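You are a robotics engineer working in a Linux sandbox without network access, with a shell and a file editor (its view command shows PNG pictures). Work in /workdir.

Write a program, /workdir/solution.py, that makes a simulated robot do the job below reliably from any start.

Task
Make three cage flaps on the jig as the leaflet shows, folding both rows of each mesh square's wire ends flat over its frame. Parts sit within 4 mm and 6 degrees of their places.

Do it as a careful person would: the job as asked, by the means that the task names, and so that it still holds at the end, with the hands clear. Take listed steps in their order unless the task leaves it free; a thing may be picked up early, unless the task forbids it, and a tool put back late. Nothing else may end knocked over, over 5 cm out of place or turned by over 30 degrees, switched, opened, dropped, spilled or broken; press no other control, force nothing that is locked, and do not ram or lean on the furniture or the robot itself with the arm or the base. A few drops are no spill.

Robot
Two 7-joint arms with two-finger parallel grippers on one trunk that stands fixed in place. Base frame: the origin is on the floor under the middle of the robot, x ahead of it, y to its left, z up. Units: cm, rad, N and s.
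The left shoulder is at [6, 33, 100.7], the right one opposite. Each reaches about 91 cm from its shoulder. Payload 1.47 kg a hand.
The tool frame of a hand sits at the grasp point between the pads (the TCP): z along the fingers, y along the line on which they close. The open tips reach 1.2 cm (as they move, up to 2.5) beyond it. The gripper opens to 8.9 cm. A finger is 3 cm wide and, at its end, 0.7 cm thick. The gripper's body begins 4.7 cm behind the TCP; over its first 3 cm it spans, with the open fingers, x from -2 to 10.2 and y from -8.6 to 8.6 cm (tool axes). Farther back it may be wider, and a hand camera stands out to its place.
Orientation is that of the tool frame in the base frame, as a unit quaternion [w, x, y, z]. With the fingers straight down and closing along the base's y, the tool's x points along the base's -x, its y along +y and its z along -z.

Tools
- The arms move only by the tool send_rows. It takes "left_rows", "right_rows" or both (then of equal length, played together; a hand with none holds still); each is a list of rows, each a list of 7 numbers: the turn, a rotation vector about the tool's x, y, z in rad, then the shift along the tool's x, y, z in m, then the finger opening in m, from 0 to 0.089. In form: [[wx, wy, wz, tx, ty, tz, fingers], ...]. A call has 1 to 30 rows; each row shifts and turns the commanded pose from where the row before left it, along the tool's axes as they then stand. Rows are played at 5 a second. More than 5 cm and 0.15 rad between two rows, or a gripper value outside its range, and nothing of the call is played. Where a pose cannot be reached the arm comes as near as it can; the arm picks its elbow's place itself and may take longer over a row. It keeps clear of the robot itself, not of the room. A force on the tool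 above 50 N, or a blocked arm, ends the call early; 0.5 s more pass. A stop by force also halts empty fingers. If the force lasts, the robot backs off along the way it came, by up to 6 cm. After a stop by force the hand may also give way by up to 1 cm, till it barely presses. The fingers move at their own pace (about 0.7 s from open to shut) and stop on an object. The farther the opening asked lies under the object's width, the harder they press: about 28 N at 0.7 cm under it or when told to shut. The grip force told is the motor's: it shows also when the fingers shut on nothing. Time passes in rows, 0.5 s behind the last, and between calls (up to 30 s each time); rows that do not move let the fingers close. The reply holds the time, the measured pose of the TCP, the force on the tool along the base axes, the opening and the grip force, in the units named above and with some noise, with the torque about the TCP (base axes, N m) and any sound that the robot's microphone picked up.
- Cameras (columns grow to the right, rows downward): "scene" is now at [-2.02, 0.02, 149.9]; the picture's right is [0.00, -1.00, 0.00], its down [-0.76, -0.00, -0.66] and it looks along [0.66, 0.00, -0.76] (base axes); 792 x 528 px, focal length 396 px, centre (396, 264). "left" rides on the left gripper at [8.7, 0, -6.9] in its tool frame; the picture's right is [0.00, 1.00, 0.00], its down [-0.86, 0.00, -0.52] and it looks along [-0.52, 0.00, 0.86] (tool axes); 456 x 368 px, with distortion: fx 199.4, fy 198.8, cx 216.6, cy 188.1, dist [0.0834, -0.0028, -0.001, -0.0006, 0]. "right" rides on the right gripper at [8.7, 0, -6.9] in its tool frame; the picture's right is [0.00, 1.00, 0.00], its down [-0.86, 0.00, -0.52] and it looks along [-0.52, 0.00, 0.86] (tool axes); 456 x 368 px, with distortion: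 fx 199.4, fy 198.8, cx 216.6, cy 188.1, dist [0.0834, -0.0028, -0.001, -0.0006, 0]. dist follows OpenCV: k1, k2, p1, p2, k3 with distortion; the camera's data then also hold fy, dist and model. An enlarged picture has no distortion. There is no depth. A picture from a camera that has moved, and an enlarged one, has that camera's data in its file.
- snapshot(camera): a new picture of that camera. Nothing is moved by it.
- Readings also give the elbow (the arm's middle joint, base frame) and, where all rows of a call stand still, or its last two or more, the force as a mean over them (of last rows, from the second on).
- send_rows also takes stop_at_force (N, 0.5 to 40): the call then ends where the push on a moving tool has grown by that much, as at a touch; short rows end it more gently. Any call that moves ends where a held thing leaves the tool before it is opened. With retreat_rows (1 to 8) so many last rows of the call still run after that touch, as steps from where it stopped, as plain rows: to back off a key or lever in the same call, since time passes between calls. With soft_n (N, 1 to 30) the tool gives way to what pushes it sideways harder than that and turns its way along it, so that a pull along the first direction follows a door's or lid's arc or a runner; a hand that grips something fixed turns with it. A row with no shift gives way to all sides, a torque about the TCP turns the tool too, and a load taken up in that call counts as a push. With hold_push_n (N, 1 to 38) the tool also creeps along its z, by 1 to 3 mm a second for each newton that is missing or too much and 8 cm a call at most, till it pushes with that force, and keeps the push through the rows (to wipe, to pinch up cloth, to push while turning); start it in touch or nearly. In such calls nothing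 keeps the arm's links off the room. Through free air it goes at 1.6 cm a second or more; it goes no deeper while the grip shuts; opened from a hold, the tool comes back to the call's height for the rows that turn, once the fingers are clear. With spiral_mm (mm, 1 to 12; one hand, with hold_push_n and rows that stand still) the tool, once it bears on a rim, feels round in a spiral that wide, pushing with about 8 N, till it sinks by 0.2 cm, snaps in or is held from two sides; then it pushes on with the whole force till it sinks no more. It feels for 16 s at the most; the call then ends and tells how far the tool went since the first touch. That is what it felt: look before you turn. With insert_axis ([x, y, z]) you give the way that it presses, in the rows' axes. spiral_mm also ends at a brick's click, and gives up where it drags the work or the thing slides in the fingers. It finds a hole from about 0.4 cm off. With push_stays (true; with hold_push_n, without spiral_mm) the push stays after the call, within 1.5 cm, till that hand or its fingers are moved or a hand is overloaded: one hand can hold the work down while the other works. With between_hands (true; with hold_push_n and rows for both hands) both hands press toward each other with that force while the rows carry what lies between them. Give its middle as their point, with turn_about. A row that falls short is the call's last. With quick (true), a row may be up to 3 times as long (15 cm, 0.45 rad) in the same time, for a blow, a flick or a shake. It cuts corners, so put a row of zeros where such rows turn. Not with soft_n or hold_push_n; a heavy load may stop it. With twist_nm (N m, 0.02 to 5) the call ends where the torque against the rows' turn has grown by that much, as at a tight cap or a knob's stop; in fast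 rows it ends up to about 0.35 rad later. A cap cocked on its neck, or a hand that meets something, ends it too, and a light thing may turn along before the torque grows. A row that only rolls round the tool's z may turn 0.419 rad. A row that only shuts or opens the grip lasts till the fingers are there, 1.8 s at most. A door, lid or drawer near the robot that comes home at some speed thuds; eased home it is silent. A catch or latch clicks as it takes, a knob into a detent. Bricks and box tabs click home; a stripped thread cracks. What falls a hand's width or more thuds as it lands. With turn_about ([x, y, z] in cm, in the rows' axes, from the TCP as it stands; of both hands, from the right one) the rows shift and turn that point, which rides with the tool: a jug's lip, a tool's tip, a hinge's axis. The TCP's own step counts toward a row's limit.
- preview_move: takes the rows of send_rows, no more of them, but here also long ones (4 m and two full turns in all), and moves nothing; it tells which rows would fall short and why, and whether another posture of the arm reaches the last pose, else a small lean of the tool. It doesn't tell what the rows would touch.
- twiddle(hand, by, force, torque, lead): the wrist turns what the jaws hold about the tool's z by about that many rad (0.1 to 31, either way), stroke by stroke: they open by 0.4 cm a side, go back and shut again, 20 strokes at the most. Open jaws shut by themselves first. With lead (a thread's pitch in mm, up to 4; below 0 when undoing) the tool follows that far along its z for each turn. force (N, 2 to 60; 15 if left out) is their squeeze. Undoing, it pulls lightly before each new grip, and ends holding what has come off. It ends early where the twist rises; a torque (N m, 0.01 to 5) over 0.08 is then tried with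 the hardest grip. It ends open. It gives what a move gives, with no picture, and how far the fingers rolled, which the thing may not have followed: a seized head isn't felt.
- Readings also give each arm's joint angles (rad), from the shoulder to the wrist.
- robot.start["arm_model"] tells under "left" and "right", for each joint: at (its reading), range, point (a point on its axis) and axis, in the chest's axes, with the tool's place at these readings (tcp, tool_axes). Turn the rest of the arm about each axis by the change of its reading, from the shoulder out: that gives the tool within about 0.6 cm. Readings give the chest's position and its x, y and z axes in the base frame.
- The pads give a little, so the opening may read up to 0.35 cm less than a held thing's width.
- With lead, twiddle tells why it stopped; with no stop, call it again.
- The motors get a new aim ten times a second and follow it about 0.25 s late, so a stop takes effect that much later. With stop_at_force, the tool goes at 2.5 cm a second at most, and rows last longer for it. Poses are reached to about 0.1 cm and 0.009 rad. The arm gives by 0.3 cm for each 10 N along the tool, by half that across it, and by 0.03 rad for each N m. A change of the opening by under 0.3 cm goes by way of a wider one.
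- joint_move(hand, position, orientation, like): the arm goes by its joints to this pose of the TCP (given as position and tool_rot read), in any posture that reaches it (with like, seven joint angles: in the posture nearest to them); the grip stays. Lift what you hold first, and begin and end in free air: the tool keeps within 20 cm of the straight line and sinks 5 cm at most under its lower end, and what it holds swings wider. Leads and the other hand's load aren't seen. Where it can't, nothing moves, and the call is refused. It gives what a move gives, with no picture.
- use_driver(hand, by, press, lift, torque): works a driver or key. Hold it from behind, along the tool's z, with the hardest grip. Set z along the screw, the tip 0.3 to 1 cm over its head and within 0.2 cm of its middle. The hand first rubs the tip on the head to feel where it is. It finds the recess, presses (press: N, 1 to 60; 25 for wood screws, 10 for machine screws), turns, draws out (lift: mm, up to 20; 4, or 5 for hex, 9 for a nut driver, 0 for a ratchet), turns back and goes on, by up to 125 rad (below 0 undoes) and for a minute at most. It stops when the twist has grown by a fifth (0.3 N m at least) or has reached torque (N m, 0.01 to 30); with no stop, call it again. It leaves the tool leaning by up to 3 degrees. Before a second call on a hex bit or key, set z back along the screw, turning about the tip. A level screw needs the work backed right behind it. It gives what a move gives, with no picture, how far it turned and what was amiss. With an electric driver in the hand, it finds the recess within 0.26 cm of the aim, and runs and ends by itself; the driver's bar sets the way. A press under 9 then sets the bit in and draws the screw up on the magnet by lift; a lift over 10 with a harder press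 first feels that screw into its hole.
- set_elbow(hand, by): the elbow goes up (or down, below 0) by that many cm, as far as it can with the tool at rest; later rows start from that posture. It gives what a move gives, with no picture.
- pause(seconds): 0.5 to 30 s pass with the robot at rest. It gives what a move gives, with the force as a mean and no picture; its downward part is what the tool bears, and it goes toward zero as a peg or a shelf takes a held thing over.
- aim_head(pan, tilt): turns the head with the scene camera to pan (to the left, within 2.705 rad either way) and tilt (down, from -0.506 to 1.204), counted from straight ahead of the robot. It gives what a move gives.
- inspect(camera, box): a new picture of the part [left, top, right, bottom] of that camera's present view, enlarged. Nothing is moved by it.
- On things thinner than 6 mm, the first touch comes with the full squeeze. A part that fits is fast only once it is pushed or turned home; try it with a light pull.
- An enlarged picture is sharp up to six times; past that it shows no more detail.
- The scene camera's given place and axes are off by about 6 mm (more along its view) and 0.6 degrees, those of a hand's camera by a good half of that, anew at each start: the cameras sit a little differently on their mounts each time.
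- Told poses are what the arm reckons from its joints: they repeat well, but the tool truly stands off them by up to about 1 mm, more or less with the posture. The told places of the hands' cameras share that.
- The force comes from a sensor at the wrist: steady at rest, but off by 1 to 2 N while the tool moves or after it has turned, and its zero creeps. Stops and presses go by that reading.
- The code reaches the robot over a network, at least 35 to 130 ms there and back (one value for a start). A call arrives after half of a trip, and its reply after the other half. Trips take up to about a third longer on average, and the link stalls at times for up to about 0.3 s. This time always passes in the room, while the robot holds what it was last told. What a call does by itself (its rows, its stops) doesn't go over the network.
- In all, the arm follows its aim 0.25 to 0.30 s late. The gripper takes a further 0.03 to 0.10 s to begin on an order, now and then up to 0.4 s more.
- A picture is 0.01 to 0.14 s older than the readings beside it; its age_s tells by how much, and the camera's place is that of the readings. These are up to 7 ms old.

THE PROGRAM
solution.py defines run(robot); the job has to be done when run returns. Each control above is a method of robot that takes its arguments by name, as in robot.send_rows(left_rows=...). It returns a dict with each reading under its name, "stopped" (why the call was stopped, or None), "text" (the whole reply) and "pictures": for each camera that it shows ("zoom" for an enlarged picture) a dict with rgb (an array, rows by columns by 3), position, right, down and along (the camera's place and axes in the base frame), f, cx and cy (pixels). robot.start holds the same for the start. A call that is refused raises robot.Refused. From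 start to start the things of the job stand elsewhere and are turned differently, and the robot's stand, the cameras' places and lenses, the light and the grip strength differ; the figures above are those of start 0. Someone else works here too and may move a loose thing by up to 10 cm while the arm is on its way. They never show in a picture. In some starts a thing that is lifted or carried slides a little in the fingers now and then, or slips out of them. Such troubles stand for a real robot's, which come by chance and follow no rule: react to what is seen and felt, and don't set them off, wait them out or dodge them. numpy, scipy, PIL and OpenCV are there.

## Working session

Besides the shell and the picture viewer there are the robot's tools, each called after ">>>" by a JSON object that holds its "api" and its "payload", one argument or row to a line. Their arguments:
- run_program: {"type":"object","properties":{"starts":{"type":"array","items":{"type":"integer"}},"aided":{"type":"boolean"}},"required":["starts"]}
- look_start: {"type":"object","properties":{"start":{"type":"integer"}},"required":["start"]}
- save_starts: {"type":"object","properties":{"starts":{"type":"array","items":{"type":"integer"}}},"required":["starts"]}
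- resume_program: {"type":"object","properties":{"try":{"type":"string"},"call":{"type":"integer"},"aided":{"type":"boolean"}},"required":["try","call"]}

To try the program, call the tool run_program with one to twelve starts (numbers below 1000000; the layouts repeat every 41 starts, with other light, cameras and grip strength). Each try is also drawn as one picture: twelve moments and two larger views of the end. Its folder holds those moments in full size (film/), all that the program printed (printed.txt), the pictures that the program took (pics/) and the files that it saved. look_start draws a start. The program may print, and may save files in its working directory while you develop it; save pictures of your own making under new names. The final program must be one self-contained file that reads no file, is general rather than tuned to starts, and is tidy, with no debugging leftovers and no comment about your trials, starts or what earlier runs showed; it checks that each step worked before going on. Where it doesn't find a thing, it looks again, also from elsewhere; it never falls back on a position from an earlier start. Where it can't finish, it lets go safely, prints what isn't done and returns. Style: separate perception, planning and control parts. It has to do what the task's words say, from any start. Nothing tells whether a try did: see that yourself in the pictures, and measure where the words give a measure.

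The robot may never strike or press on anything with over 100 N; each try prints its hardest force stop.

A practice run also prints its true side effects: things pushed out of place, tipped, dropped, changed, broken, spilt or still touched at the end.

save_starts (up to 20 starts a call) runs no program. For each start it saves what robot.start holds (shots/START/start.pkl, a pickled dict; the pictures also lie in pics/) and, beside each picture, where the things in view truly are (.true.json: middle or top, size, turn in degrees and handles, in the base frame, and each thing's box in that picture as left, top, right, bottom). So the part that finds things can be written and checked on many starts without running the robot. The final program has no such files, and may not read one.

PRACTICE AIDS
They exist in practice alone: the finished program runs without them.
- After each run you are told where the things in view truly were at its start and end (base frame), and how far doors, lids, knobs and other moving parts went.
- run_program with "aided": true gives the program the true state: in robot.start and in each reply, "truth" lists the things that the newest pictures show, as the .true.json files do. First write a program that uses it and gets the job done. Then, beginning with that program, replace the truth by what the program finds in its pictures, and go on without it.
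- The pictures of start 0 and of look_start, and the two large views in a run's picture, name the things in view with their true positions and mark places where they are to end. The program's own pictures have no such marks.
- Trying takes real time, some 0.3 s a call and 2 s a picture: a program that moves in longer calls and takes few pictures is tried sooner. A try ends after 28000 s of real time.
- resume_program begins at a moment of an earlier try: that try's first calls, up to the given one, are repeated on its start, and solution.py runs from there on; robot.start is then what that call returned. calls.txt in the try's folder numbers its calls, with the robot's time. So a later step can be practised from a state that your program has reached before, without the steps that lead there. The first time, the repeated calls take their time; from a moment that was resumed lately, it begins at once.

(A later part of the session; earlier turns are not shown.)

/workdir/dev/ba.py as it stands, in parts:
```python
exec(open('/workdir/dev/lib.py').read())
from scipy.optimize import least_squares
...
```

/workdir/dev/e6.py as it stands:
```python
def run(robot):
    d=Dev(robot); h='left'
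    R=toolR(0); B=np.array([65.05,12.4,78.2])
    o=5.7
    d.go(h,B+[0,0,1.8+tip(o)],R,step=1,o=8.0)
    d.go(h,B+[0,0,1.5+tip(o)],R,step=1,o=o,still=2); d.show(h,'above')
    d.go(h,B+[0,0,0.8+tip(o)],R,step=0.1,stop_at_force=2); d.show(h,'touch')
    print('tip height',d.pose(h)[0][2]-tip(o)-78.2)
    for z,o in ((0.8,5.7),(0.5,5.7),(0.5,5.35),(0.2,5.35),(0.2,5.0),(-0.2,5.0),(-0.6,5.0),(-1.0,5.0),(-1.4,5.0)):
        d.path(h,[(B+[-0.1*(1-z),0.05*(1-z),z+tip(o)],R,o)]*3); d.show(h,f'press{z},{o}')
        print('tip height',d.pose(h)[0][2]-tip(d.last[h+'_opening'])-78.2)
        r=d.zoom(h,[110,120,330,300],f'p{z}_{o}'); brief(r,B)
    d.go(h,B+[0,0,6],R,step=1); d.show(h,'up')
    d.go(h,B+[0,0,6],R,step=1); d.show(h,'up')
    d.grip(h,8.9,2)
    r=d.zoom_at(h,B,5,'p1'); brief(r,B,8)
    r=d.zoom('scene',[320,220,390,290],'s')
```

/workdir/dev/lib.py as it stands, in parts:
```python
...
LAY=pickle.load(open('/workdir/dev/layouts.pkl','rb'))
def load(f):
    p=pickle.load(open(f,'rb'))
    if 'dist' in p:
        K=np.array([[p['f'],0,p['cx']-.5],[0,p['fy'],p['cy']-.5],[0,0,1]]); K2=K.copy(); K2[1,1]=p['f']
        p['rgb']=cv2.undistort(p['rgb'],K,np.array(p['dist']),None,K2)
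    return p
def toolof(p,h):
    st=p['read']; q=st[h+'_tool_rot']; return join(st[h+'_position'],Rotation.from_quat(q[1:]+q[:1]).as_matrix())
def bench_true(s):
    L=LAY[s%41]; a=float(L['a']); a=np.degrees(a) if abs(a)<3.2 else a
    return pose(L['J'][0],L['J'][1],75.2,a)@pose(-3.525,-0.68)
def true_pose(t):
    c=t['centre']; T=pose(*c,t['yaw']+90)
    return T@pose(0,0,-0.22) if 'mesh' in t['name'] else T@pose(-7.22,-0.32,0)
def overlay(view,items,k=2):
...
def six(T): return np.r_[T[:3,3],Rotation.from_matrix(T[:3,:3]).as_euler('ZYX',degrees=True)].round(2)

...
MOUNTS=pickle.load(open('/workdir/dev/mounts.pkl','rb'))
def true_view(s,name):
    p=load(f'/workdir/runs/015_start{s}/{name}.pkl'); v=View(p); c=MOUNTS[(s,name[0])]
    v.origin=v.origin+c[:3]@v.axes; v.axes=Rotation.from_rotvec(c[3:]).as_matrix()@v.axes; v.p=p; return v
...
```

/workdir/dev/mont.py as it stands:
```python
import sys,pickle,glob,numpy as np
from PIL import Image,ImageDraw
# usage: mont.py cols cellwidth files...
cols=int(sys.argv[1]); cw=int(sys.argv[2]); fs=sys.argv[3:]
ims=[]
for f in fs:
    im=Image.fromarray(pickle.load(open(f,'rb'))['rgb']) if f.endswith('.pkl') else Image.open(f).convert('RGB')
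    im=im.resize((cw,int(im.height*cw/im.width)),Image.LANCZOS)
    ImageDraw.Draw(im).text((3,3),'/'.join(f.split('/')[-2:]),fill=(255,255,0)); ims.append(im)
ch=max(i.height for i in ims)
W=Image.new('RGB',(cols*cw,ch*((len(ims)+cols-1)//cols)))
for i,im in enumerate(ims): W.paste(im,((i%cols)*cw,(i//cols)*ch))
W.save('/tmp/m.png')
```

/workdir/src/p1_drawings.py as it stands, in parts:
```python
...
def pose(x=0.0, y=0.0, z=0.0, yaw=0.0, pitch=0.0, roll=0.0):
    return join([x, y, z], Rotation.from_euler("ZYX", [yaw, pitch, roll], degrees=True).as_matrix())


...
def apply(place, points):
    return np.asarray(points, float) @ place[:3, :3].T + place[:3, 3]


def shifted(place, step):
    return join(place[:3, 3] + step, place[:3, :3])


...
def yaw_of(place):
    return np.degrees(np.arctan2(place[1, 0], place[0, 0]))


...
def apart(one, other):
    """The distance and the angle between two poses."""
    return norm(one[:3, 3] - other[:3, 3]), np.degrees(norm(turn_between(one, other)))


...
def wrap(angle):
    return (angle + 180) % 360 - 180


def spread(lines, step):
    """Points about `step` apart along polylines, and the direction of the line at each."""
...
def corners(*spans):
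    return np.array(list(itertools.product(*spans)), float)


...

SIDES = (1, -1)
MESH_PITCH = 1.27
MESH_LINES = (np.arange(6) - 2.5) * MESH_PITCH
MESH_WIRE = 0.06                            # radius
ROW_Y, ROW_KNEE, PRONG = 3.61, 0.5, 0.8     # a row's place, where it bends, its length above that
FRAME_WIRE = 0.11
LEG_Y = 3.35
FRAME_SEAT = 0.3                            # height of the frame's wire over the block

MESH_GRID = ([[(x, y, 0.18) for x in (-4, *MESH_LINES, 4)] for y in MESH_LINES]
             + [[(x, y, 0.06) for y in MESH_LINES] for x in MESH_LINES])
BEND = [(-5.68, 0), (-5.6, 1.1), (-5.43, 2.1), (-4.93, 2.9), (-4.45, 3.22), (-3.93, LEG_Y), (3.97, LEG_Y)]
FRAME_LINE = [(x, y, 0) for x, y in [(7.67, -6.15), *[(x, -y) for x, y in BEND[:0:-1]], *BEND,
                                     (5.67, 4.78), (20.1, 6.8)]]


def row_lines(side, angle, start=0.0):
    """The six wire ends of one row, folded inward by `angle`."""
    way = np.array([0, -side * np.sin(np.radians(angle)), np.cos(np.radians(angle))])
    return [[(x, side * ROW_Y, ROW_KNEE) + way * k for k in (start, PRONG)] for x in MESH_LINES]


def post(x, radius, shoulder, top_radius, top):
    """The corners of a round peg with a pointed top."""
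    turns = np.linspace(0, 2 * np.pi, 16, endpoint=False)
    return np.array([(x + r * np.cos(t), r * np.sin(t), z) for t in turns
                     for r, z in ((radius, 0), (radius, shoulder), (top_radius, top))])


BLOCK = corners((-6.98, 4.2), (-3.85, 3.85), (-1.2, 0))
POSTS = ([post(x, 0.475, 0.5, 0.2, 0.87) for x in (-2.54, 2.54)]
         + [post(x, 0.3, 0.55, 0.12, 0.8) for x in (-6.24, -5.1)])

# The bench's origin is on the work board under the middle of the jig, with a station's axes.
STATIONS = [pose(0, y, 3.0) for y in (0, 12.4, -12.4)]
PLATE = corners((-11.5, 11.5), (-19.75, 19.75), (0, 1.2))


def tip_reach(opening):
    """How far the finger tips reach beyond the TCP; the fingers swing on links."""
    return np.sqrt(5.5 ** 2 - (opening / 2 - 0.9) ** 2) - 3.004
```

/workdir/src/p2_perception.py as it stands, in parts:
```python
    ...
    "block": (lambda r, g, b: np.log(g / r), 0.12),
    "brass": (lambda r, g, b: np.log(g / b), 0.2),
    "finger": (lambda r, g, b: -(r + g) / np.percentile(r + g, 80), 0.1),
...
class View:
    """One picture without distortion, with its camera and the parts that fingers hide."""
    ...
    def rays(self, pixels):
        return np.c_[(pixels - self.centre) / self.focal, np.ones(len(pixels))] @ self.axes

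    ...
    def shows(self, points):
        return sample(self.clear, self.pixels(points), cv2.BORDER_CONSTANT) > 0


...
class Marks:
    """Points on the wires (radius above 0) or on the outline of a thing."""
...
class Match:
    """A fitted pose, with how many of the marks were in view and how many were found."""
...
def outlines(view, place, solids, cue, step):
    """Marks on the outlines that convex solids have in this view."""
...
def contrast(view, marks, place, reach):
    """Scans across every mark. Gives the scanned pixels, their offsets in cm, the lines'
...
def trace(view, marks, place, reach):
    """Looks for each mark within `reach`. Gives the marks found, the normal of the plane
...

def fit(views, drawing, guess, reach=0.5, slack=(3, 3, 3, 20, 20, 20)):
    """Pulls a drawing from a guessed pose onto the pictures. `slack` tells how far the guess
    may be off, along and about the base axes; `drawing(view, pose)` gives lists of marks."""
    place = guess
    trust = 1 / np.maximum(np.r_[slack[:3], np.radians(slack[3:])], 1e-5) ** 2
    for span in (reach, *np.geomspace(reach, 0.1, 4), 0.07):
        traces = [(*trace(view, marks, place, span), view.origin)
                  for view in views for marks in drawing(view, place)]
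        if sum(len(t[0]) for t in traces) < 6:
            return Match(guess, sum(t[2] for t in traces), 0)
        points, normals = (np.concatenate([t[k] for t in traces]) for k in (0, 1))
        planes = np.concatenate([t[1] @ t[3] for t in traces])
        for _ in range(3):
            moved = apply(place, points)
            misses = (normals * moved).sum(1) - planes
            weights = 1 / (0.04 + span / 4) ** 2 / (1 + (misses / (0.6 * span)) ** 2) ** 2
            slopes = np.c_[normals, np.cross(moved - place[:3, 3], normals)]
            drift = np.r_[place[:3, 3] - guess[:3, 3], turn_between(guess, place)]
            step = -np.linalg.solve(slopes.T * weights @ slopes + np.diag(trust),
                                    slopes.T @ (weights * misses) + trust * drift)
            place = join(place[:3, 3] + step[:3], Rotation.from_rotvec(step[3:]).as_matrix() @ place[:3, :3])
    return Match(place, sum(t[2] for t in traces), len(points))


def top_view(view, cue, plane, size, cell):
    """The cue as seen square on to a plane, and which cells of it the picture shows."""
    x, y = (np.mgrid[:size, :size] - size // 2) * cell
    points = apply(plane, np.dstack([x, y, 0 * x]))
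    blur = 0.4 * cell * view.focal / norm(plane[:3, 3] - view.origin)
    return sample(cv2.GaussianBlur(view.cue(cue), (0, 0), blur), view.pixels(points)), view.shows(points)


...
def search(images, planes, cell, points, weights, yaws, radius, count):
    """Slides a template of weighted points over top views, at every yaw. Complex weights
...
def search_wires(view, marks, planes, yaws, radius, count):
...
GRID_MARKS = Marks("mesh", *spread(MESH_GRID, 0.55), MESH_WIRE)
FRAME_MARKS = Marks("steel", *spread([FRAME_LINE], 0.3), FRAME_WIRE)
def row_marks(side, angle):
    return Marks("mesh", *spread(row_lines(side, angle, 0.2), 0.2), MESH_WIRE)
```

View /tmp/m2.png

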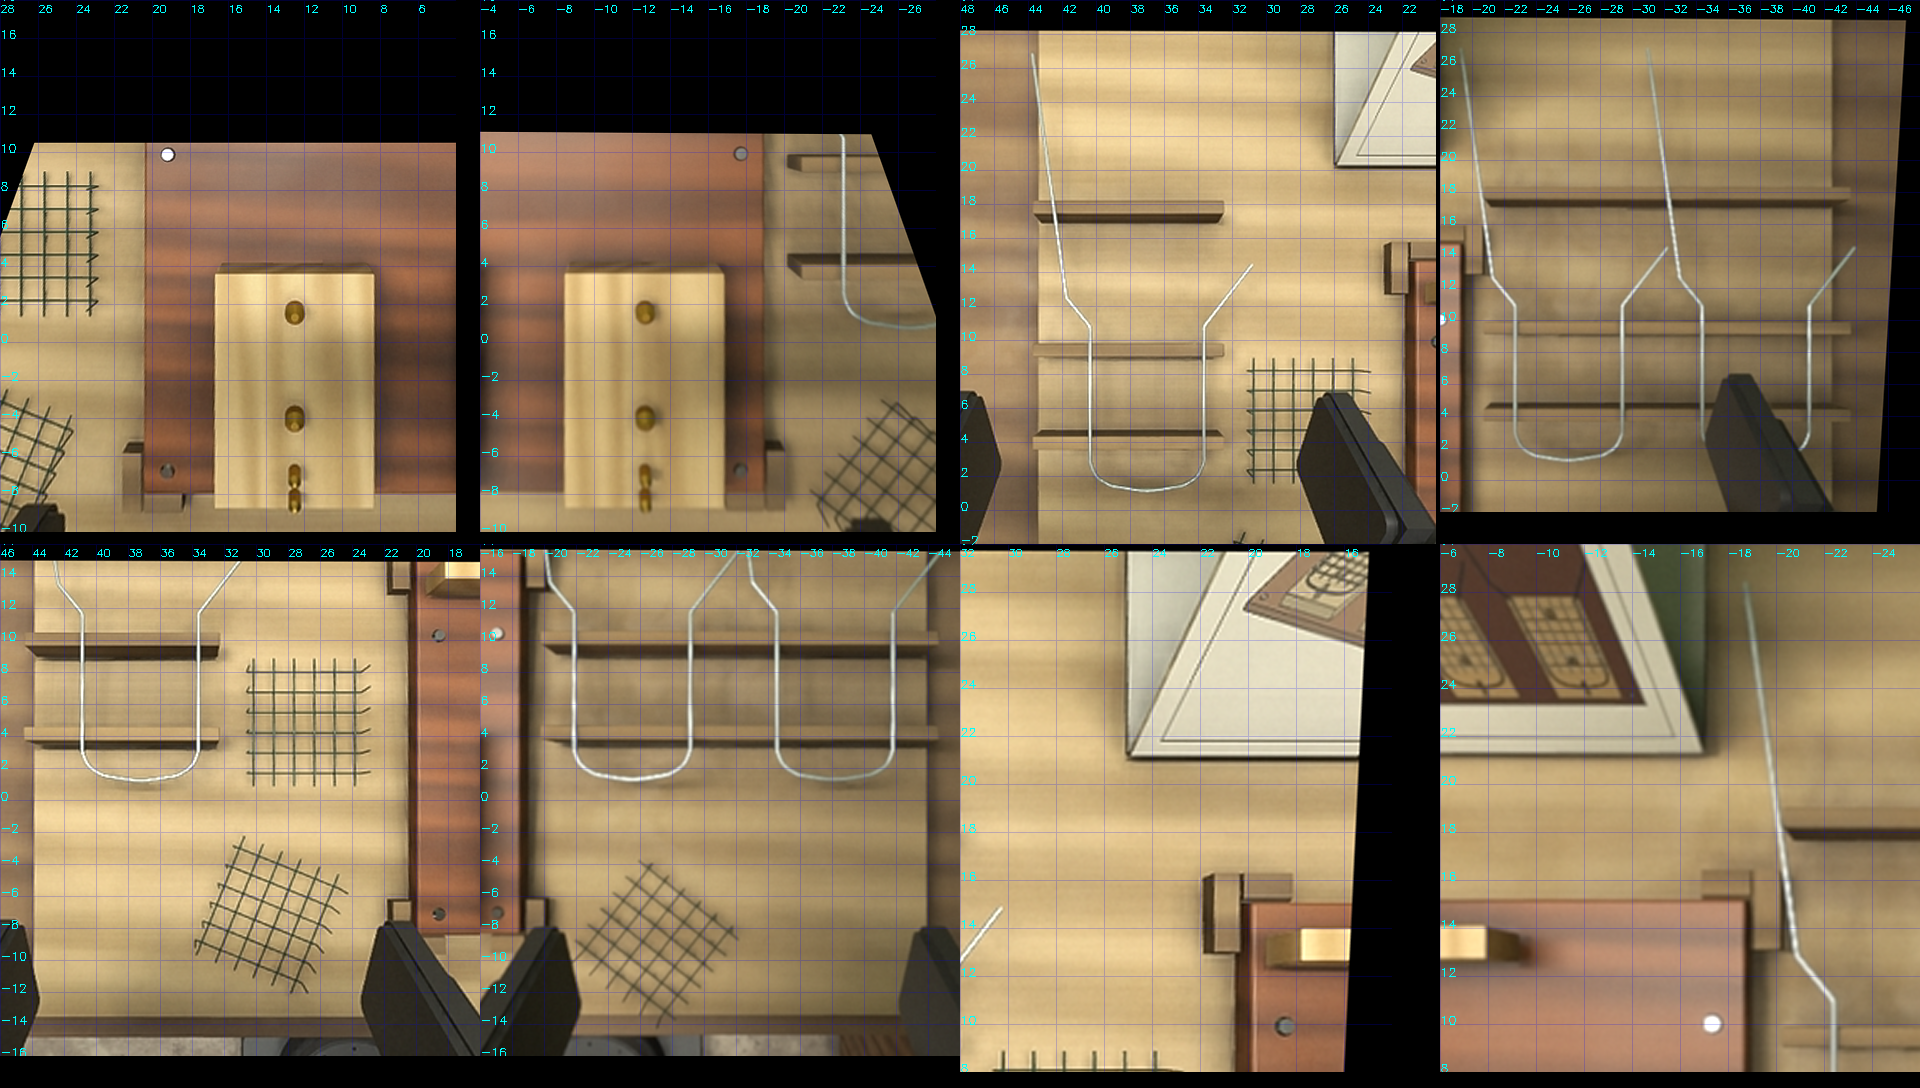

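View /tmp/m.png

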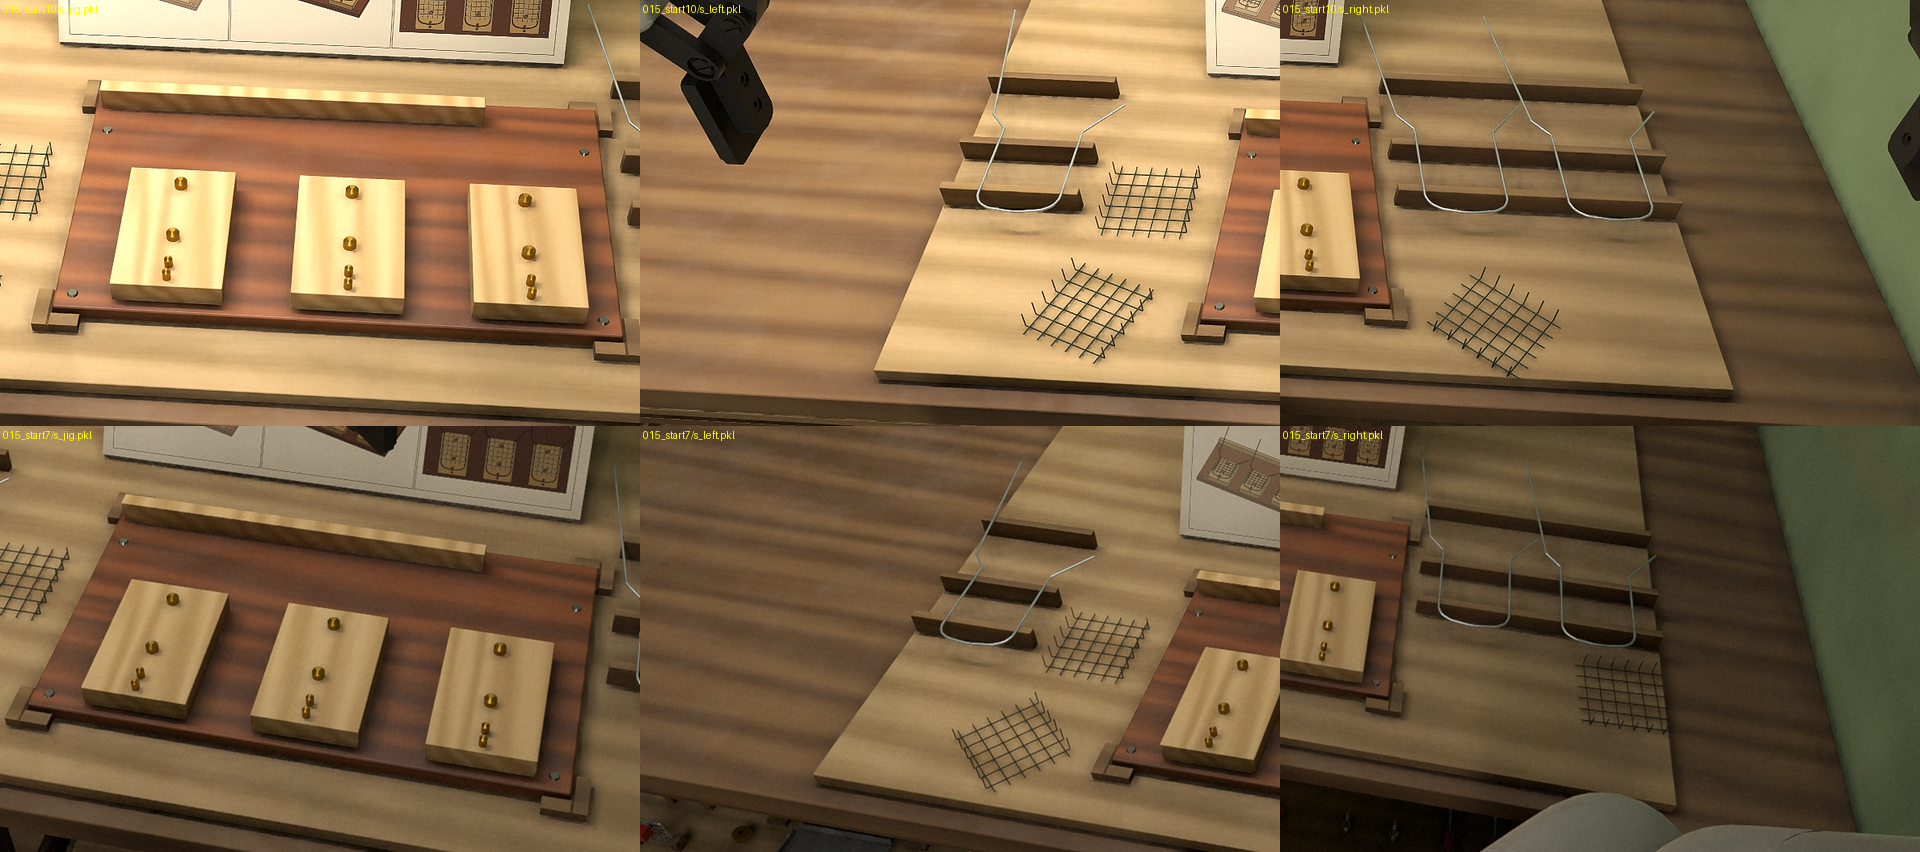

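```bash
cd /workdir; cat > /tmp/t3.py <<'E'
exec(open('/workdir/dev/lib.py').read())
# finger edges: offset of each along one tool axis
def edges(o,s):
    t=tip_reach(o); y=o/2
    E=[([(-0.9,y,t),(0.9,y,t)],2),([(1.5,y+.27,t),(1.5,y+.52,t)],0),([(1.5,y+.62,t-.3),(1.5,y+.62,t-1.5)],1),([(-1.42,y,t-2.2),(-1.42,y,t-.6)],0)]
    return [((np.array(l)*[1,s,1])[::-s],k) for l,k in E]
R={}
for (s,h) in MOUNTS:
    hand={'l':'left','r':'right'}[h]
    for o in (8.9,6.0,3.0):
        v=true_view(s,f'{h}_f{o}'); T=toolof(v.p,hand); oo=v.p['read'][hand+'_opening']; row=[]
        for sg in(1,-1):
            for l,k in edges(oo,sg):
                pts,n,seen=trace(v,Marks('finger',*spread([l],0.08)),T,0.3)
                if len(pts)<2: row.append(np.nan); continue
                ax=T[:3,k]*(sg if k==1 else 1)
                row.append(np.median(-((apply(T,pts)-v.origin)*n).sum(1)/(n@ax)))
        R.setdefault(o,[]).append(row)
for o in R: print(o,np.nanmean(R[o],0),np.nanstd(R[o],0),np.isnan(R[o]).sum())
# frame
dr=lambda v,T:[FRAME_MARKS]
P=[]
for (s,h) in MOUNTS:
    for n in('fr0','fr1'):
        v=true_view(s,f'{h}_{n}'); B=bench_true(s)
        T0=B@pose(14.125,37.28 if h=='l' else -25.72,2.1)@pose(-7.22,-.32)
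        m=fit([v],dr,T0,.5,(1,1,0,0,0,2)); m6=fit([v],dr,T0,.5)
        if s in(1,7,22): print(s,h,n,six(inv(T0)@m.place),six(inv(T0)@m6.place),m.seen,m.found)
        pts,nn,_=trace(v,FRAME_MARKS,m.place,.25)
        idx=[np.argmin(norm(FRAME_MARKS.points-p,axis=1)) for p in pts]; d=FRAME_MARKS.directions[idx]; out=np.c_[-d[:,1],d[:,0],0*d[:,0]]
        k=-((apply(m.place,pts)-v.origin)*nn).sum(1)/((out@m.place[:3,:3].T)*nn).sum(1)
        q=np.full(FRAME_MARKS.points.shape,np.nan); q[idx]=pts+out*k[:,None]; P.append(q)
Q=np.nanmedian(P,0); print([tuple(x) for i,x in enumerate(Q[:,:2].round(2).tolist()) if x[0]<-3.4 or i%4==0])
# mesh
dm=lambda v,T:[GRID_MARKS,row_marks(1,0),row_marks(-1,0)]
for (s,h) in list(MOUNTS)[:4]:
    v=true_view(s,f'{h}_w')
    for t in LAY[s]['M']:
        T0=true_pose(t)
        if v.shows(T0[None,:3,3])[0]: m=fit([v],dm,T0,.4); print(s,h,six(m.place)-six(T0),m.seen,m.found)
v=View(load('/workdir/runs/015_start22/s_full.pkl')); B=bench_true(22)
for u in ([1480-1240,80],[1595-1240,76]):
    d=v.rays(np.array([u])*792/620)[0]; print(apply(inv(B),v.origin+d*(101.7-v.origin[2])/d[2]))
E
python3 /tmp/t3.py
```

```text
8.9 [ 0.353  0.088  0.183 -0.591  0.319  0.186  0.296    nan] [0.098 0.    0.    0.056 0.136 0.    0.      nan] 60
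6.0 [ 0.718    nan  0.212 -0.853  0.499  0.108    nan -0.671] [0.      nan 0.    0.028 0.123 0.      nan 0.171] 59
3.0 [ 1.666    nan  0.242 -1.239    nan    nan    nan -1.748] [0.      nan 0.    0.252   nan   nan   nan 0.308] 65
1 l fr0 [ 0.05 -0.03 -0.   -0.3  -0.   -0.  ] [-0.03 -0.02 -0.08 -0.18  0.06 -0.39] 114 114
1 l fr1 [-0.01 -0.04 -0.   -0.2  -0.   -0.  ] [-0.05 -0.03 -0.11 -0.21 -0.52 -0.65] 151 151
1 r fr0 [-0.06  0.07 -0.   -0.22  0.    0.  ] [-0.09  0.07 -0.04 -0.21  0.26  0.06] 114 114
1 r fr1 [ 0.04  0.09 -0.   -0.15 -0.    0.  ] [ 0.01  0.09 -0.09 -0.15 -0.26  0.  ] 151 150
22 l fr0 [ 0.09  0.07 -0.   -0.42 -0.    0.  ] [-0.07  0.06 -0.16 -0.19 -0.    0.04] 114 114
22 l fr1 [ 0.04 -0.1  -0.   -0.18 -0.    0.  ] [-0.04 -0.08 -0.19 -0.2  -0.64 -0.72] 151 150
22 r fr0 [-0.01  0.01 -0.   -0.31  0.    0.  ] [-0.09  0.01 -0.09 -0.22  0.13 -0.1 ] 114 114
22 r fr1 [ 0.04 -0.   -0.   -0.18 -0.   -0.  ] [-0.    0.01 -0.11 -0.18 -0.42 -0.62] 151 150
7 r fr0 [ 0.09  0.15 -0.   -0.27  0.    0.  ] [ 0.02  0.15 -0.08 -0.23  0.11  0.24] 111 111
7 r fr1 [ 0.17  0.1  -0.   -0.16 -0.    0.  ] [ 0.13  0.1  -0.11 -0.15 -0.26  0.  ] 151 150
[(7.53, -6.08), (6.55, -5.33), (5.57, -4.57), (4.59, -3.81), (3.51, -3.32), (2.3, -3.32), (1.08, -3.33), (-0.13, -3.33), (-1.35, -3.34), (-2.56, -3.34), (-3.47, -3.34), (-3.78, -3.35), (-4.06, -3.31), (-4.31, -3.23), (-4.56, -3.12), (-4.8, -2.97), (-5.01, -2.76), (-5.18, -2.5), (-5.33, -2.22), (-5.43, -1.93), (-5.49, -1.6), (-5.54, -1.26), (-5.59, -0.96), (-5.63, -0.69), (-5.66, -0.41), (-5.68, -0.14), (-5.68, 0.14), (-5.67, 0.41), (-5.64, 0.69), (-5.6, 0.96), (-5.55, 1.26), (-5.5, 1.6), (-5.44, 1.93), (-5.34, 2.23), (-5.19, 2.51), (-5.02, 2.77), (-4.81, 2.98), (-4.56, 3.13), (-4.31, 3.23), (-4.06, 3.3), (-3.78, 3.33), (-3.47, 3.33), (-2.87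, 3.33), (-1.65, 3.33), (-0.44, 3.34), (0.78, 3.34), (2.0, 3.35), (3.21, 3.35), (4.32, 3.68), (5.3, 4.48), (6.41, 4.86), (7.59, 5.03), (8.76, 5.2), (9.94, 5.36), (11.12, 5.53), (12.3, 5.7), (13.47, 5.87), (14.65, 6.04), (15.83, 6.21), (17.01, 6.38), (18.18, 6.54), (19.36, 6.71)]
1 l [-0.09 -0.04 -0.14  0.4   0.19  0.41] 180 62
1 l [-0.1  -0.03 -0.19 -0.04  0.04  0.25] 180 131
1 r [-0.09  0.   -0.15  0.1   0.42 -0.07] 180 158
10 l [-0.16  0.03 -0.13 -0.13  0.65  0.27] 180 162
10 l [-0.15  0.03 -0.17  0.12 -0.26  0.5 ] 180 163
10 r [ 0.06 -0.04  0.01  0.56  1.97 -0.04] 180 27
[40.664 26.049 26.5  ]
[ 40.267 -17.422  26.5  ]/tmp/t3.py:19: RuntimeWarning: Mean of empty slice
  for o in R: print(o,np.nanmean(R[o],0),np.nanstd(R[o],0),np.isnan(R[o]).sum())
numpy/lib/_nanfunctions_impl.py:2015: RuntimeWarning: Degrees of freedom <= 0 for slice.
  var = nanvar(a, axis=axis, dtype=dtype, out=out, ddof=ddof,
```

```bash
cd /workdir; sed -i 's/\[::-s\]/[::s]/' /tmp/t3.py; sed -n '1,/^for o in R/p' /tmp/t3.py > /tmp/t4.py; python3 /tmp/t4.py;  python3 dev/mont.py 4 456 runs/015_start10/l_f{8.9,6.0,3.0}.pkl runs/015_start7/r_f6.0.pkl
```

```text
8.9 [ 0.028 -0.098  0.074 -0.135 -0.063 -0.106  0.103 -0.065] [0.094 0.032 0.036 0.073 0.057 0.05  0.02  0.041] 0
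6.0 [ 0.041 -0.092  0.062 -0.181 -0.069 -0.097  0.093 -0.06 ] [0.087 0.032 0.032 0.116 0.075 0.038 0.017 0.06 ] 0
3.0 [ 0.042 -0.091  0.064 -0.174 -0.146 -0.094  0.09   0.005] [0.166 0.035 0.026 0.191 0.145 0.045 0.019 0.141] 0
```

View /tmp/m.png

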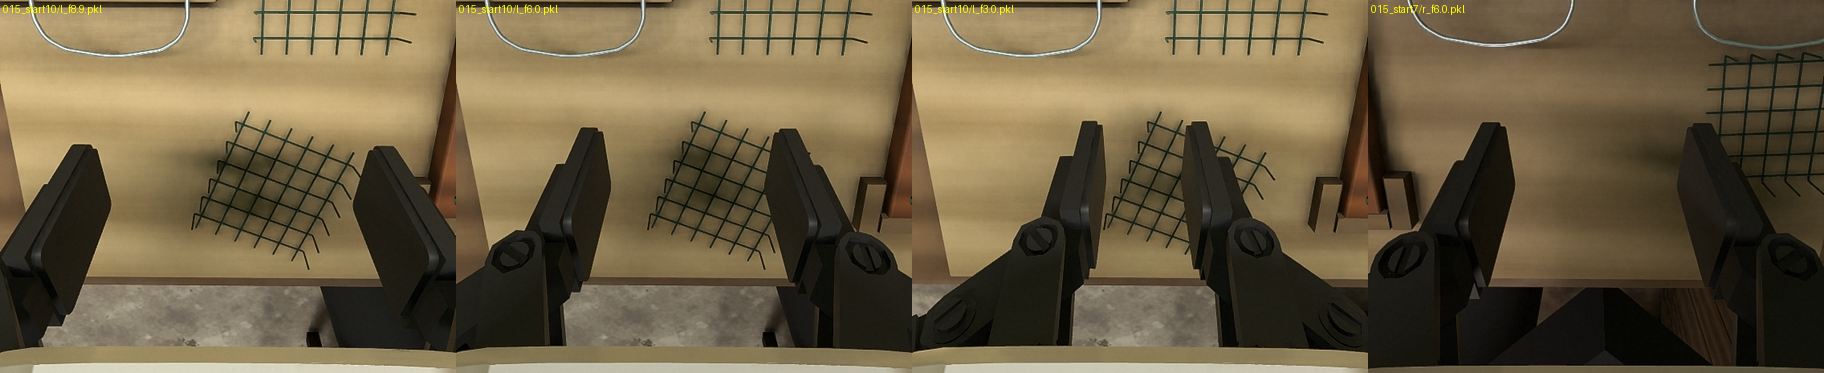

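```bash
cd /workdir; python3 - <<'E'
s=open('src/p1_drawings.py').read()
i=s.index("SIDES = (1, -1)")
s=s[:i]+'''SIDES = (1, -1)
MESH_PITCH = 1.26
MESH_LINES = (np.arange(6) - 2.5) * MESH_PITCH
MESH_WIRE, FRAME_WIRE = 0.06, 0.11          # radii
ROW_Y, ROW_KNEE, PRONG = 3.6, 0.5, 0.8      # a row's place, where it bends, its length above that
LEG_Y = 3.33
FRAME_SEAT = 0.3                            # height of the frame's wire over the block

MESH_GRID = ([[(x, y, 0.18) for x in (-4, *MESH_LINES, 4)] for y in MESH_LINES]
             + [[(x, y, 0.06) for y in MESH_LINES] for x in MESH_LINES])
HALF_U = [(-5.74, 0), (-5.66, 0.9), (-5.46, 2.05), (-5.1, 2.75), (-4.6, 3.15), (-4.0, LEG_Y), (3.85, LEG_Y)]
SHORT_TAIL, LONG_TAIL = [(7.6, -6.2)], [(5.6, 4.73), (20.05, 6.76)]
FRAME_LINE = [(x, y, 0) for x, y in SHORT_TAIL + [(x, -y) for x, y in HALF_U[:0:-1]] + HALF_U + LONG_TAIL]


def row_lines(side, angle, start=0.0):
    """The six wire ends of one row, folded inward by `angle`."""
    way = np.array([0, -side * np.sin(np.radians(angle)), np.cos(np.radians(angle))])
    return [[(x, side * ROW_Y, ROW_KNEE) + way * k for k in (start, PRONG)] for x in MESH_LINES]


def post(x, radius, shoulder, top_radius, top):
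    """The corners of a round peg with a pointed top."""
    turns = np.linspace(0, 2 * np.pi, 16, endpoint=False)
    return np.array([(x + r * np.cos(t), r * np.sin(t), z) for t in turns
                     for r, z in ((radius, 0), (radius, shoulder), (top_radius, top))])


BLOCK = corners((-7.02, 4.24), (-3.85, 3.85), (-1.8, 0))
BLOCK_TOP = BLOCK[1::2]
POSTS = ([post(x, 0.447, 0.51, 0.18, 0.82) for x in (-2.52, 2.52)]
         + [post(x, 0.254, 0.55, 0.15, 0.8) for x in (-6.31, -5.15)])

# The bench's origin is on the work board under the middle station, with that station's axes.
STATIONS = [pose(0, y, 3.0) for y in (0, 12.5, -12.5)]
PLATE = corners((-7.98, 15.02), (-19.05, 20.45), (0, 1.2))
BACK_RAIL = corners((12.3, 13.6), (-10.2, 19.6), (1.2, 3.2))
TABLE_LEVEL, RACK_LEVEL = -1.2, 2.0
TABLE = corners((-15, 45), (-54, 80), (TABLE_LEVEL,))
FIXTURES = ([corners((-13.5, 40.5), (-44, 44), (0,)), PLATE, BACK_RAIL]
            + [corners(x, y, (1.2,)) for x in ((-9.3, -6), (13, 16.3)) for y in ((18.4, 21.8), (-20.4, -17))]
            + [corners((x - 0.45, x + 0.45), y, (RACK_LEVEL,))
               for x in (4.0, 9.4, 17.75) for y in ((32.7, 44.1), (-43.4, -20.3))]
            + [apply(station, solid) for station in STATIONS for solid in (BLOCK, *POSTS)])
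LEAFLET = [corners((21 + 0.73 * z, 41), (-17, 25.6), (z + 1,)) for z in range(27)]


def tip_reach(opening):
    """How far the finger tips reach beyond the TCP; the fingers swing on links."""
    return np.sqrt(5.5 ** 2 - (opening / 2 - 0.9) ** 2) - 3.004


def finger_solids(opening):
    """Convex solids, in the tool frame, that generously cover what a hand camera sees of its hand."""
    tip, pad = tip_reach(opening), opening / 2
    finger = [corners((-1.6, 1.6), (pad - 0.08, pad + 0.8), (tip + 0.05, tip - 4.5)),
              corners((-1.2, 1.2), (pad, pad + 1.3), (tip - 1.0, tip - 4.5)),
              np.r_[corners((-1.7, 1.7), (pad, pad + 1.8), (tip - 4.0, tip - 5.5)),
                    corners((-1.7, 1.7), (1.0, 7.0), (-5.0,))]]
    palm = corners((-2, 3.2), (-8.6, 8.6), (-4.6, -5.5))
    return [solid * [1, side, 1] for solid in finger for side in SIDES] + [palm]
'''
open('src/p1_drawings.py','w').write(s)
s=open('src/p2_perception.py').read()
s=s.replace('''    "brass":''','''    "top": (lambda r, g, b: 2 * np.log(g) - np.log(r), 0.2),
    "brass":''')
s+='''

def row_angles(view, place):
    """How far the left and the right row of a mesh are folded (None where a row does not show)."""
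    angles, result = np.arange(-30, 108, 3), []
    for side in SIDES:
        scores = []
        for angle in angles:
            marks = Marks("mesh", *spread(row_lines(side, angle, 0.45), 0.1), MESH_WIRE)
            strict = contrast(view, marks, place, 0)[4]
            shown = view.shows(apply(place, marks.points))
            scores.append(np.tanh(strict[shown, 2] / 5).sum() / max(shown.sum(), 8))
        scores = ndimage.gaussian_filter1d(scores, 1)
        result.append(int(angles[scores.argmax()]) if scores.max() > 0.15 else None)
    return result


def mesh_drawing(angles=(0, 0)):
    marks = [GRID_MARKS] + [row_marks(side, angle) for side, angle in zip(SIDES, angles)]
    return lambda view, place: marks


def grid_drawing(view, place):
    return [GRID_MARKS]


def frame_drawing(view, place):
    return [FRAME_MARKS]


def station_drawing(view, place):
    return outlines(view, place, [BLOCK_TOP], "top", 0.3) + outlines(view, place, POSTS, "brass", 0.2)


def jig_drawing(view, place):
    return (outlines(view, place, [apply(station, BLOCK) for station in STATIONS], "block", 0.8)
            + outlines(view, place, [PLATE], "plate", 0.8))


def finger_drawing(opening):
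    tip, pad = tip_reach(opening), opening / 2
    edges = np.array([[(-0.9, pad, tip), (0.9, pad, tip)],
                      [(1.4, pad + 0.27, tip), (1.4, pad + 0.57, tip)],
                      [(1.5, pad + 0.7, tip - 0.3), (1.5, pad + 0.7, tip - 1.5)],
                      [(-1.5, pad, tip - 2.2), (-1.5, pad, tip - 0.6)]])
    pieces = [np.linspace(*(edge * [1, side, 1])[::side], 9) for side in SIDES for edge in edges]
    marks = [Marks("finger", *spread(pieces, 1))]
    return lambda view, place: marks


def fit_mesh(view, guess, slack=FREE):
    """Fits a mesh. Its grid also fits a pitch aside or a quarter turned, so these are tried too."""
    drawing = mesh_drawing()
    best = fit([view], drawing, guess, 0.5, slack)
    moves = [pose(yaw=90)] + [pose(*step) for step in MESH_PITCH * np.r_[np.eye(2), -np.eye(2)]]
    while best.share > 0.35:
        rival = max((fit([view], drawing, best.place @ move, 0.2, slack) for move in moves),
                    key=lambda match: match.merit)
        if rival.merit <= best.merit + 4:
            break
        best = rival
    return best if best.found >= 45 and best.share >= 0.6 else None


def fit_frame(view, guess, slack=FREE):
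    match = max((fit([view], frame_drawing, guess, reach, slack) for reach in (0.6, 1.5)),
                key=lambda match: match.merit)
    return match if match.found >= 40 and match.share >= 0.75 else None


def find_parts(view, kind, planes, radius, count, slack=FREE):
    """All parts of a kind that lie near one of the planes, within `radius` of its origin."""
    marks, turn, fit_part = {"mesh": (GRID_MARKS, 90, fit_mesh), "frame": (FRAME_MARKS, 360, fit_frame)}[kind]
    guesses = search_wires(view, marks, planes, np.arange(0, turn, 3), radius, count)
    return distinct([fit_part(view, guess, slack) for guess in guesses])


def distinct(matches):
    """The matches, best first, without failures and without second sightings of one thing."""
    kept = []
    for match in sorted(filter(None, matches), key=lambda match: -match.merit):
        if all(apart(match.place, other.place)[0] > 4 for other in kept):
            kept.append(match)
    return kept


def guess_bench(view):
    """The bench's rough pose from a wide picture: a red plate with three pale blocks on it."""
    def within(solid, margin):
        return ((points >= solid.min(0) - margin) & (points <= solid.max(0) + margin))[:, :2].all(1)

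    points = corners(np.arange(-11, 19), np.arange(-22, 24), [0])
    blocks = np.any([within(apply(station, BLOCK), 0) for station in STATIONS], axis=0)
    red, rim = within(PLATE, 0) & ~blocks & ~within(BACK_RAIL, 1), ~within(PLATE, 0)
    weights = 2 * red / red.sum() - blocks / blocks.sum() - rim / rim.sum()
    sight = view.axes[2]
    planes = [pose(*(view.origin + sight * (z - view.origin[2]) / sight[2]), np.degrees(np.arctan2(*sight[1::-1])))
              for z in range(56, 101, 4)]
    images = [top_view(view, "plate", plane, 320, 0.5)[0] for plane in planes]
    images = [np.clip(image - np.median(image), -0.4, 0.4) for image in images]
    guesses = search(images, planes, 0.5, points, weights, np.arange(-75, 76, 5), 55, 3)
    matches = [fit([view], jig_drawing, guess @ pose(z=-2), 3, (6, 6, 6, 0, 0, 8), 0.35) for guess in guesses]
    best = max(matches, key=lambda match: match.found)
    return best.place if best.found > 100 else None


def mount_error(view, tool, opening):
    """By how much a hand camera sits off its told place (its own axes), from its view of the fingers."""
    guesses = [shifted(tool, step @ view.axes) for step in corners((-0.5, 0.5), (-0.5, 0.5), (-0.7, 0.7))]
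    best = max((fit([view], finger_drawing(opening), guess, 0.7, (2, 2, 2, 0, 0, 0)) for guess in guesses),
               key=lambda match: match.found)
    return view.axes @ (tool - best.place)[:3, 3] if best.found >= 56 else None
'''
s=s.replace('''def fit(views, drawing, guess, reach=0.5, slack=(3, 3, 3, 20, 20, 20)):''','''FREE = (3, 3, 3, 20, 20, 20)


def fit(views, drawing, guess, reach, slack=FREE, finest=0.08):''').replace("(reach, *np.geomspace(reach, 0.1, 4), 0.07)","(reach, *np.geomspace(reach, finest, 4), finest)")
s=s.replace("def fit(views, drawing","def fit(view, drawing").replace("fit([view],","fit(view,")
s=s.replace('''        traces = [(*trace(view, marks, place, span), view.origin)
                  for view in views for marks in drawing(view, place)]
        if sum(len(t[0]) for t in traces) < 6:
            return Match(guess, sum(t[2] for t in traces), 0)
        points, normals = (np.concatenate([t[k] for t in traces]) for k in (0, 1))
        planes = np.concatenate([t[1] @ t[3] for t in traces])
''','''        traces = [trace(view, marks, place, span) for marks in drawing(view, place)]
        seen = sum(t[2] for t in traces)
        if sum(len(t[0]) for t in traces) < 6:
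            return Match(guess, seen, 0)
        points, normals = (np.concatenate([t[k] for t in traces]) for k in (0, 1))
''').replace("(normals * moved).sum(1) - planes","(normals * (moved - view.origin)).sum(1)").replace("return Match(place, sum(t[2] for t in traces), len(points))","return Match(place, seen, len(points))").replace("onto the pictures","onto the picture")
open('src/p2_perception.py','w').write(s)
s=open('dev/lib.py').read()
s=s.replace("pose(-7.22,-0.32,0)","pose(-7.16,-0.28,0)")
s+='''
def screens(p,hand): return [apply(toolof(p,hand),so) for so in finger_solids(p['read'][hand+'_opening'])]
'''
open('dev/lib.py','w').write(s)
E
cat > /tmp/t5.py <<'E'
exec(open('/workdir/dev/lib.py').read())
H={'l':'left','r':'right'}
for (s,h),c in MOUNTS.items():
    o=[]
    for op in (8.9,6.0):
        p=load(f'/workdir/runs/015_start{s}/{h}_f{op}.pkl'); T=toolof(p,H[h]); v=View(p); e=mount_error(v,T,p['read'][H[h]+'_opening'])
        k=v.axes@(apply(T,[0,0,1.5])-v.origin); o.append(None if e is None else e-(c[:3]-np.cross(c[3:],k)))
        if op==8.9: e0=e
    p=load(f'/workdir/runs/015_start{s}/{h}_b1.pkl'); v=View(p,e0,screens(p,H[h])); T0=bench_true(s)@STATIONS[1 if h=='l' else 2]
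    m=fit(v,station_drawing,T0,1,(2,2,2,.3,.3,3))
    print(s,h,*o,six(inv(T0)@m.place),m.seen,m.found)
for s in (1,7,10,16,22):
    t=time.time(); B0=bench_true(s); B=guess_bench(View(load(f'/workdir/runs/015_start{s}/s_full.pkl')))
    m=fit(View(load(f'/workdir/runs/015_start{s}/s_jig.pkl')),jig_drawing,B,1,(4,4,4,.7,.7,4),0.15)
    print(s,six(inv(B0)@B),six(inv(B0)@m.place),m.seen,m.found,round(time.time()-t,1)); B=m.place
    for n,y in(('left',38),('right',-37)):
        v=View(load(f'/workdir/runs/015_start{s}/s_{n}.pkl'))
        for kind,z in(('mesh',0),('frame',2.1)):
            t=time.time(); ms=find_parts(v,kind,[B@pose(5,y,z)],28,5,(3,3,0,1,1,20))
            for m in ms:
                P=B0@inv(B)@m.place; T=min((true_pose(t) for t in LAY[s][kind[0].upper()]),key=lambda T:apart(T,P)[0])
                print('   ',n,kind,(P-T)[:3,3].round(2),round(wrap(2*(yaw_of(P)-yaw_of(T)))/2,1),m.seen,m.found,round(time.time()-t,1))
E
python3 /tmp/t5.py
```

```text
1 l [-0.04   0.016  0.075] [-0.034  0.014  0.071] [-0.07 -0.01 -0.09  0.35  0.32 -0.  ] 220 201
1 r [0.045 0.013 0.008] [ 0.031  0.015 -0.015] [-0.03 -0.05 -0.   -0.1   0.14  0.05] 220 203
10 l [ 0.037 -0.029  0.008] [ 0.04  -0.014 -0.013] [ 0.   -0.08 -0.06 -0.09  0.18 -0.06] 220 203
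10 r [-0.004  0.022 -0.016] [ 0.001  0.026 -0.025] [0.02 0.01 0.05 0.24 0.27 0.16] 220 192
16 l [0.01  0.04  0.014] [ 0.008  0.049 -0.034] [ 0.02 -0.08 -0.02  0.03  0.06 -0.09] 220 211
16 r [ 0.015 -0.021  0.019] [ 0.027 -0.014 -0.004] [ 0.03  0.02 -0.08  0.1  -0.01  0.1 ] 220 196
22 l [ 0.039 -0.055  0.073] [ 0.037 -0.052  0.026] [ 0.03 -0.04 -0.12 -0.13 -0.06  0.04] 220 204
22 r [-0.011  0.004  0.024] [-0.01   0.002 -0.021] [-0.02 -0.03 -0.05  0.05  0.26  0.08] 220 195Traceback (most recent call last):
  File "/tmp/t5.py", line 9, in <module>
    p=load(f'/workdir/runs/015_start{s}/{h}_b1.pkl'); v=View(p,e0,screens(p,H[h])); T0=bench_true(s)@STATIONS[1 if h=='l' else 2]
                                                        ~~~~^^^^^^^^^^^^^^^^^^^^^^
  File "/workdir/src/p2_perception.py", line 26, in __init__
    self.origin = np.asarray(picture["position"], float) + np.dot(mount_error, self.axes)
                                                           ~~~~~~^^^^^^^^^^^^^^^^^^^^^^^^
TypeError: unsupported operand type(s) for *: 'NoneType' and 'float'
```

```bash
cd /workdir; sed -i 's/if op==8.9: e0=e/e0=e/' /tmp/t5.py; sed -i 's/corners((-0.5, 0.5), (-0.5, 0.5), (-0.7, 0.7))/corners((-0.5, 0, 0.5), (-0.5, 0, 0.5), (-1, 0, 1))/' src/p2_perception.py; python3 /tmp/t5.py | tail -n +9
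```

```text
7 r [ 0.05  -0.023 -0.053] [ 0.028 -0.021 -0.069] [ 0.07  0.09  0.02 -0.3   0.08  0.13] 194 174
1 [ 0.62 -0.19 -1.19  0.2   0.    0.  ] [ 0.43 -0.17 -1.09  0.27  1.78  0.15] 314 266 0.5
    left mesh [-0.13 -0.1   0.02] 0.4 180 173 0.3
    left mesh [ 0.18 -0.01  0.02] -0.1 180 159 0.3
    left frame [0.3  0.01 0.  ] -0.1 152 152 0.7
    right mesh [-0.13  0.14  0.02] 0.0 180 180 0.3
    right frame [ 0.32 -0.14  0.  ] -0.2 152 152 0.7
    right frame [ 0.32 -0.19  0.  ] -0.2 152 152 0.7
7 [-0.85  0.65 -0.23 -0.37  0.   -0.  ] [-1.02  0.6  -0.27  0.18  1.97  0.03] 314 245 0.5
    left mesh [-0.03 -0.12  0.02] 0.2 180 162 0.3
    left mesh [ 0.17 -0.21  0.02] -0.1 180 137 0.3
    left frame [ 0.54 -0.21  0.  ] -0.2 152 152 0.7
    right mesh [-0.3   0.26  0.02] -0.4 180 136 0.3
    right frame [-0.03 -0.14  0.  ] -0.1 152 152 0.7
    right frame [-0.05 -0.05  0.  ] -0.2 152 152 0.7
10 [-0.13 -1.2   0.46 -0.68  0.   -0.  ] [-0.2  -1.22  0.44 -0.58  1.25  0.06] 314 287 0.5
    left mesh [-0.07 -0.11  0.01] -0.0 180 172 0.4
    left mesh [ 0.16 -0.01  0.02] -0.1 180 170 0.4
    left frame [0.3  0.04 0.  ] -0.1 152 152 0.8
    right mesh [-0.17  0.08  0.02] -0.2 180 169 0.3
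    right frame [ 0.24 -0.11  0.  ] -0.1 152 152 0.7
    right frame [ 0.23 -0.15  0.  ] -0.1 152 152 0.7
16 [ 0.53  0.07 -0.23  0.78  0.   -0.  ] [ 0.42  0.07 -0.16  0.74  1.17 -0.07] 314 269 0.5
    left mesh [-0.06 -0.07  0.02] -0.1 180 171 0.3
    left mesh [0.34 0.02 0.02] 0.0 180 154 0.3
    left frame [0.25 0.01 0.  ] -0.1 152 152 0.8
    right mesh [-0.14  0.13  0.02] 0.4 180 172 0.3
    right frame [ 0.27 -0.13 -0.  ] -0.2 152 152 0.8
    right frame [ 0.27 -0.18  0.  ] -0.2 152 152 0.8
22 [0.22 0.22 1.68 0.44 0.   0.  ] [0.07 0.24 1.7  0.51 0.82 0.05] 314 245 0.6
    left mesh [ 0.33 -0.02 -0.02] 0.4 180 165 0.4
    left mesh [-1.13 -0.85  1.22] -0.1 180 137 0.4
    left frame [ 0.26 -0.03  0.  ] -0.1 152 152 0.7
    right mesh [-0.22  0.18  0.02] 0.2 180 153 0.3
    right frame [ 0.31 -0.14  0.  ] -0.3 152 152 0.7
    right frame [ 0.32 -0.21  0.  ] -0.3 152 152 0.7
```

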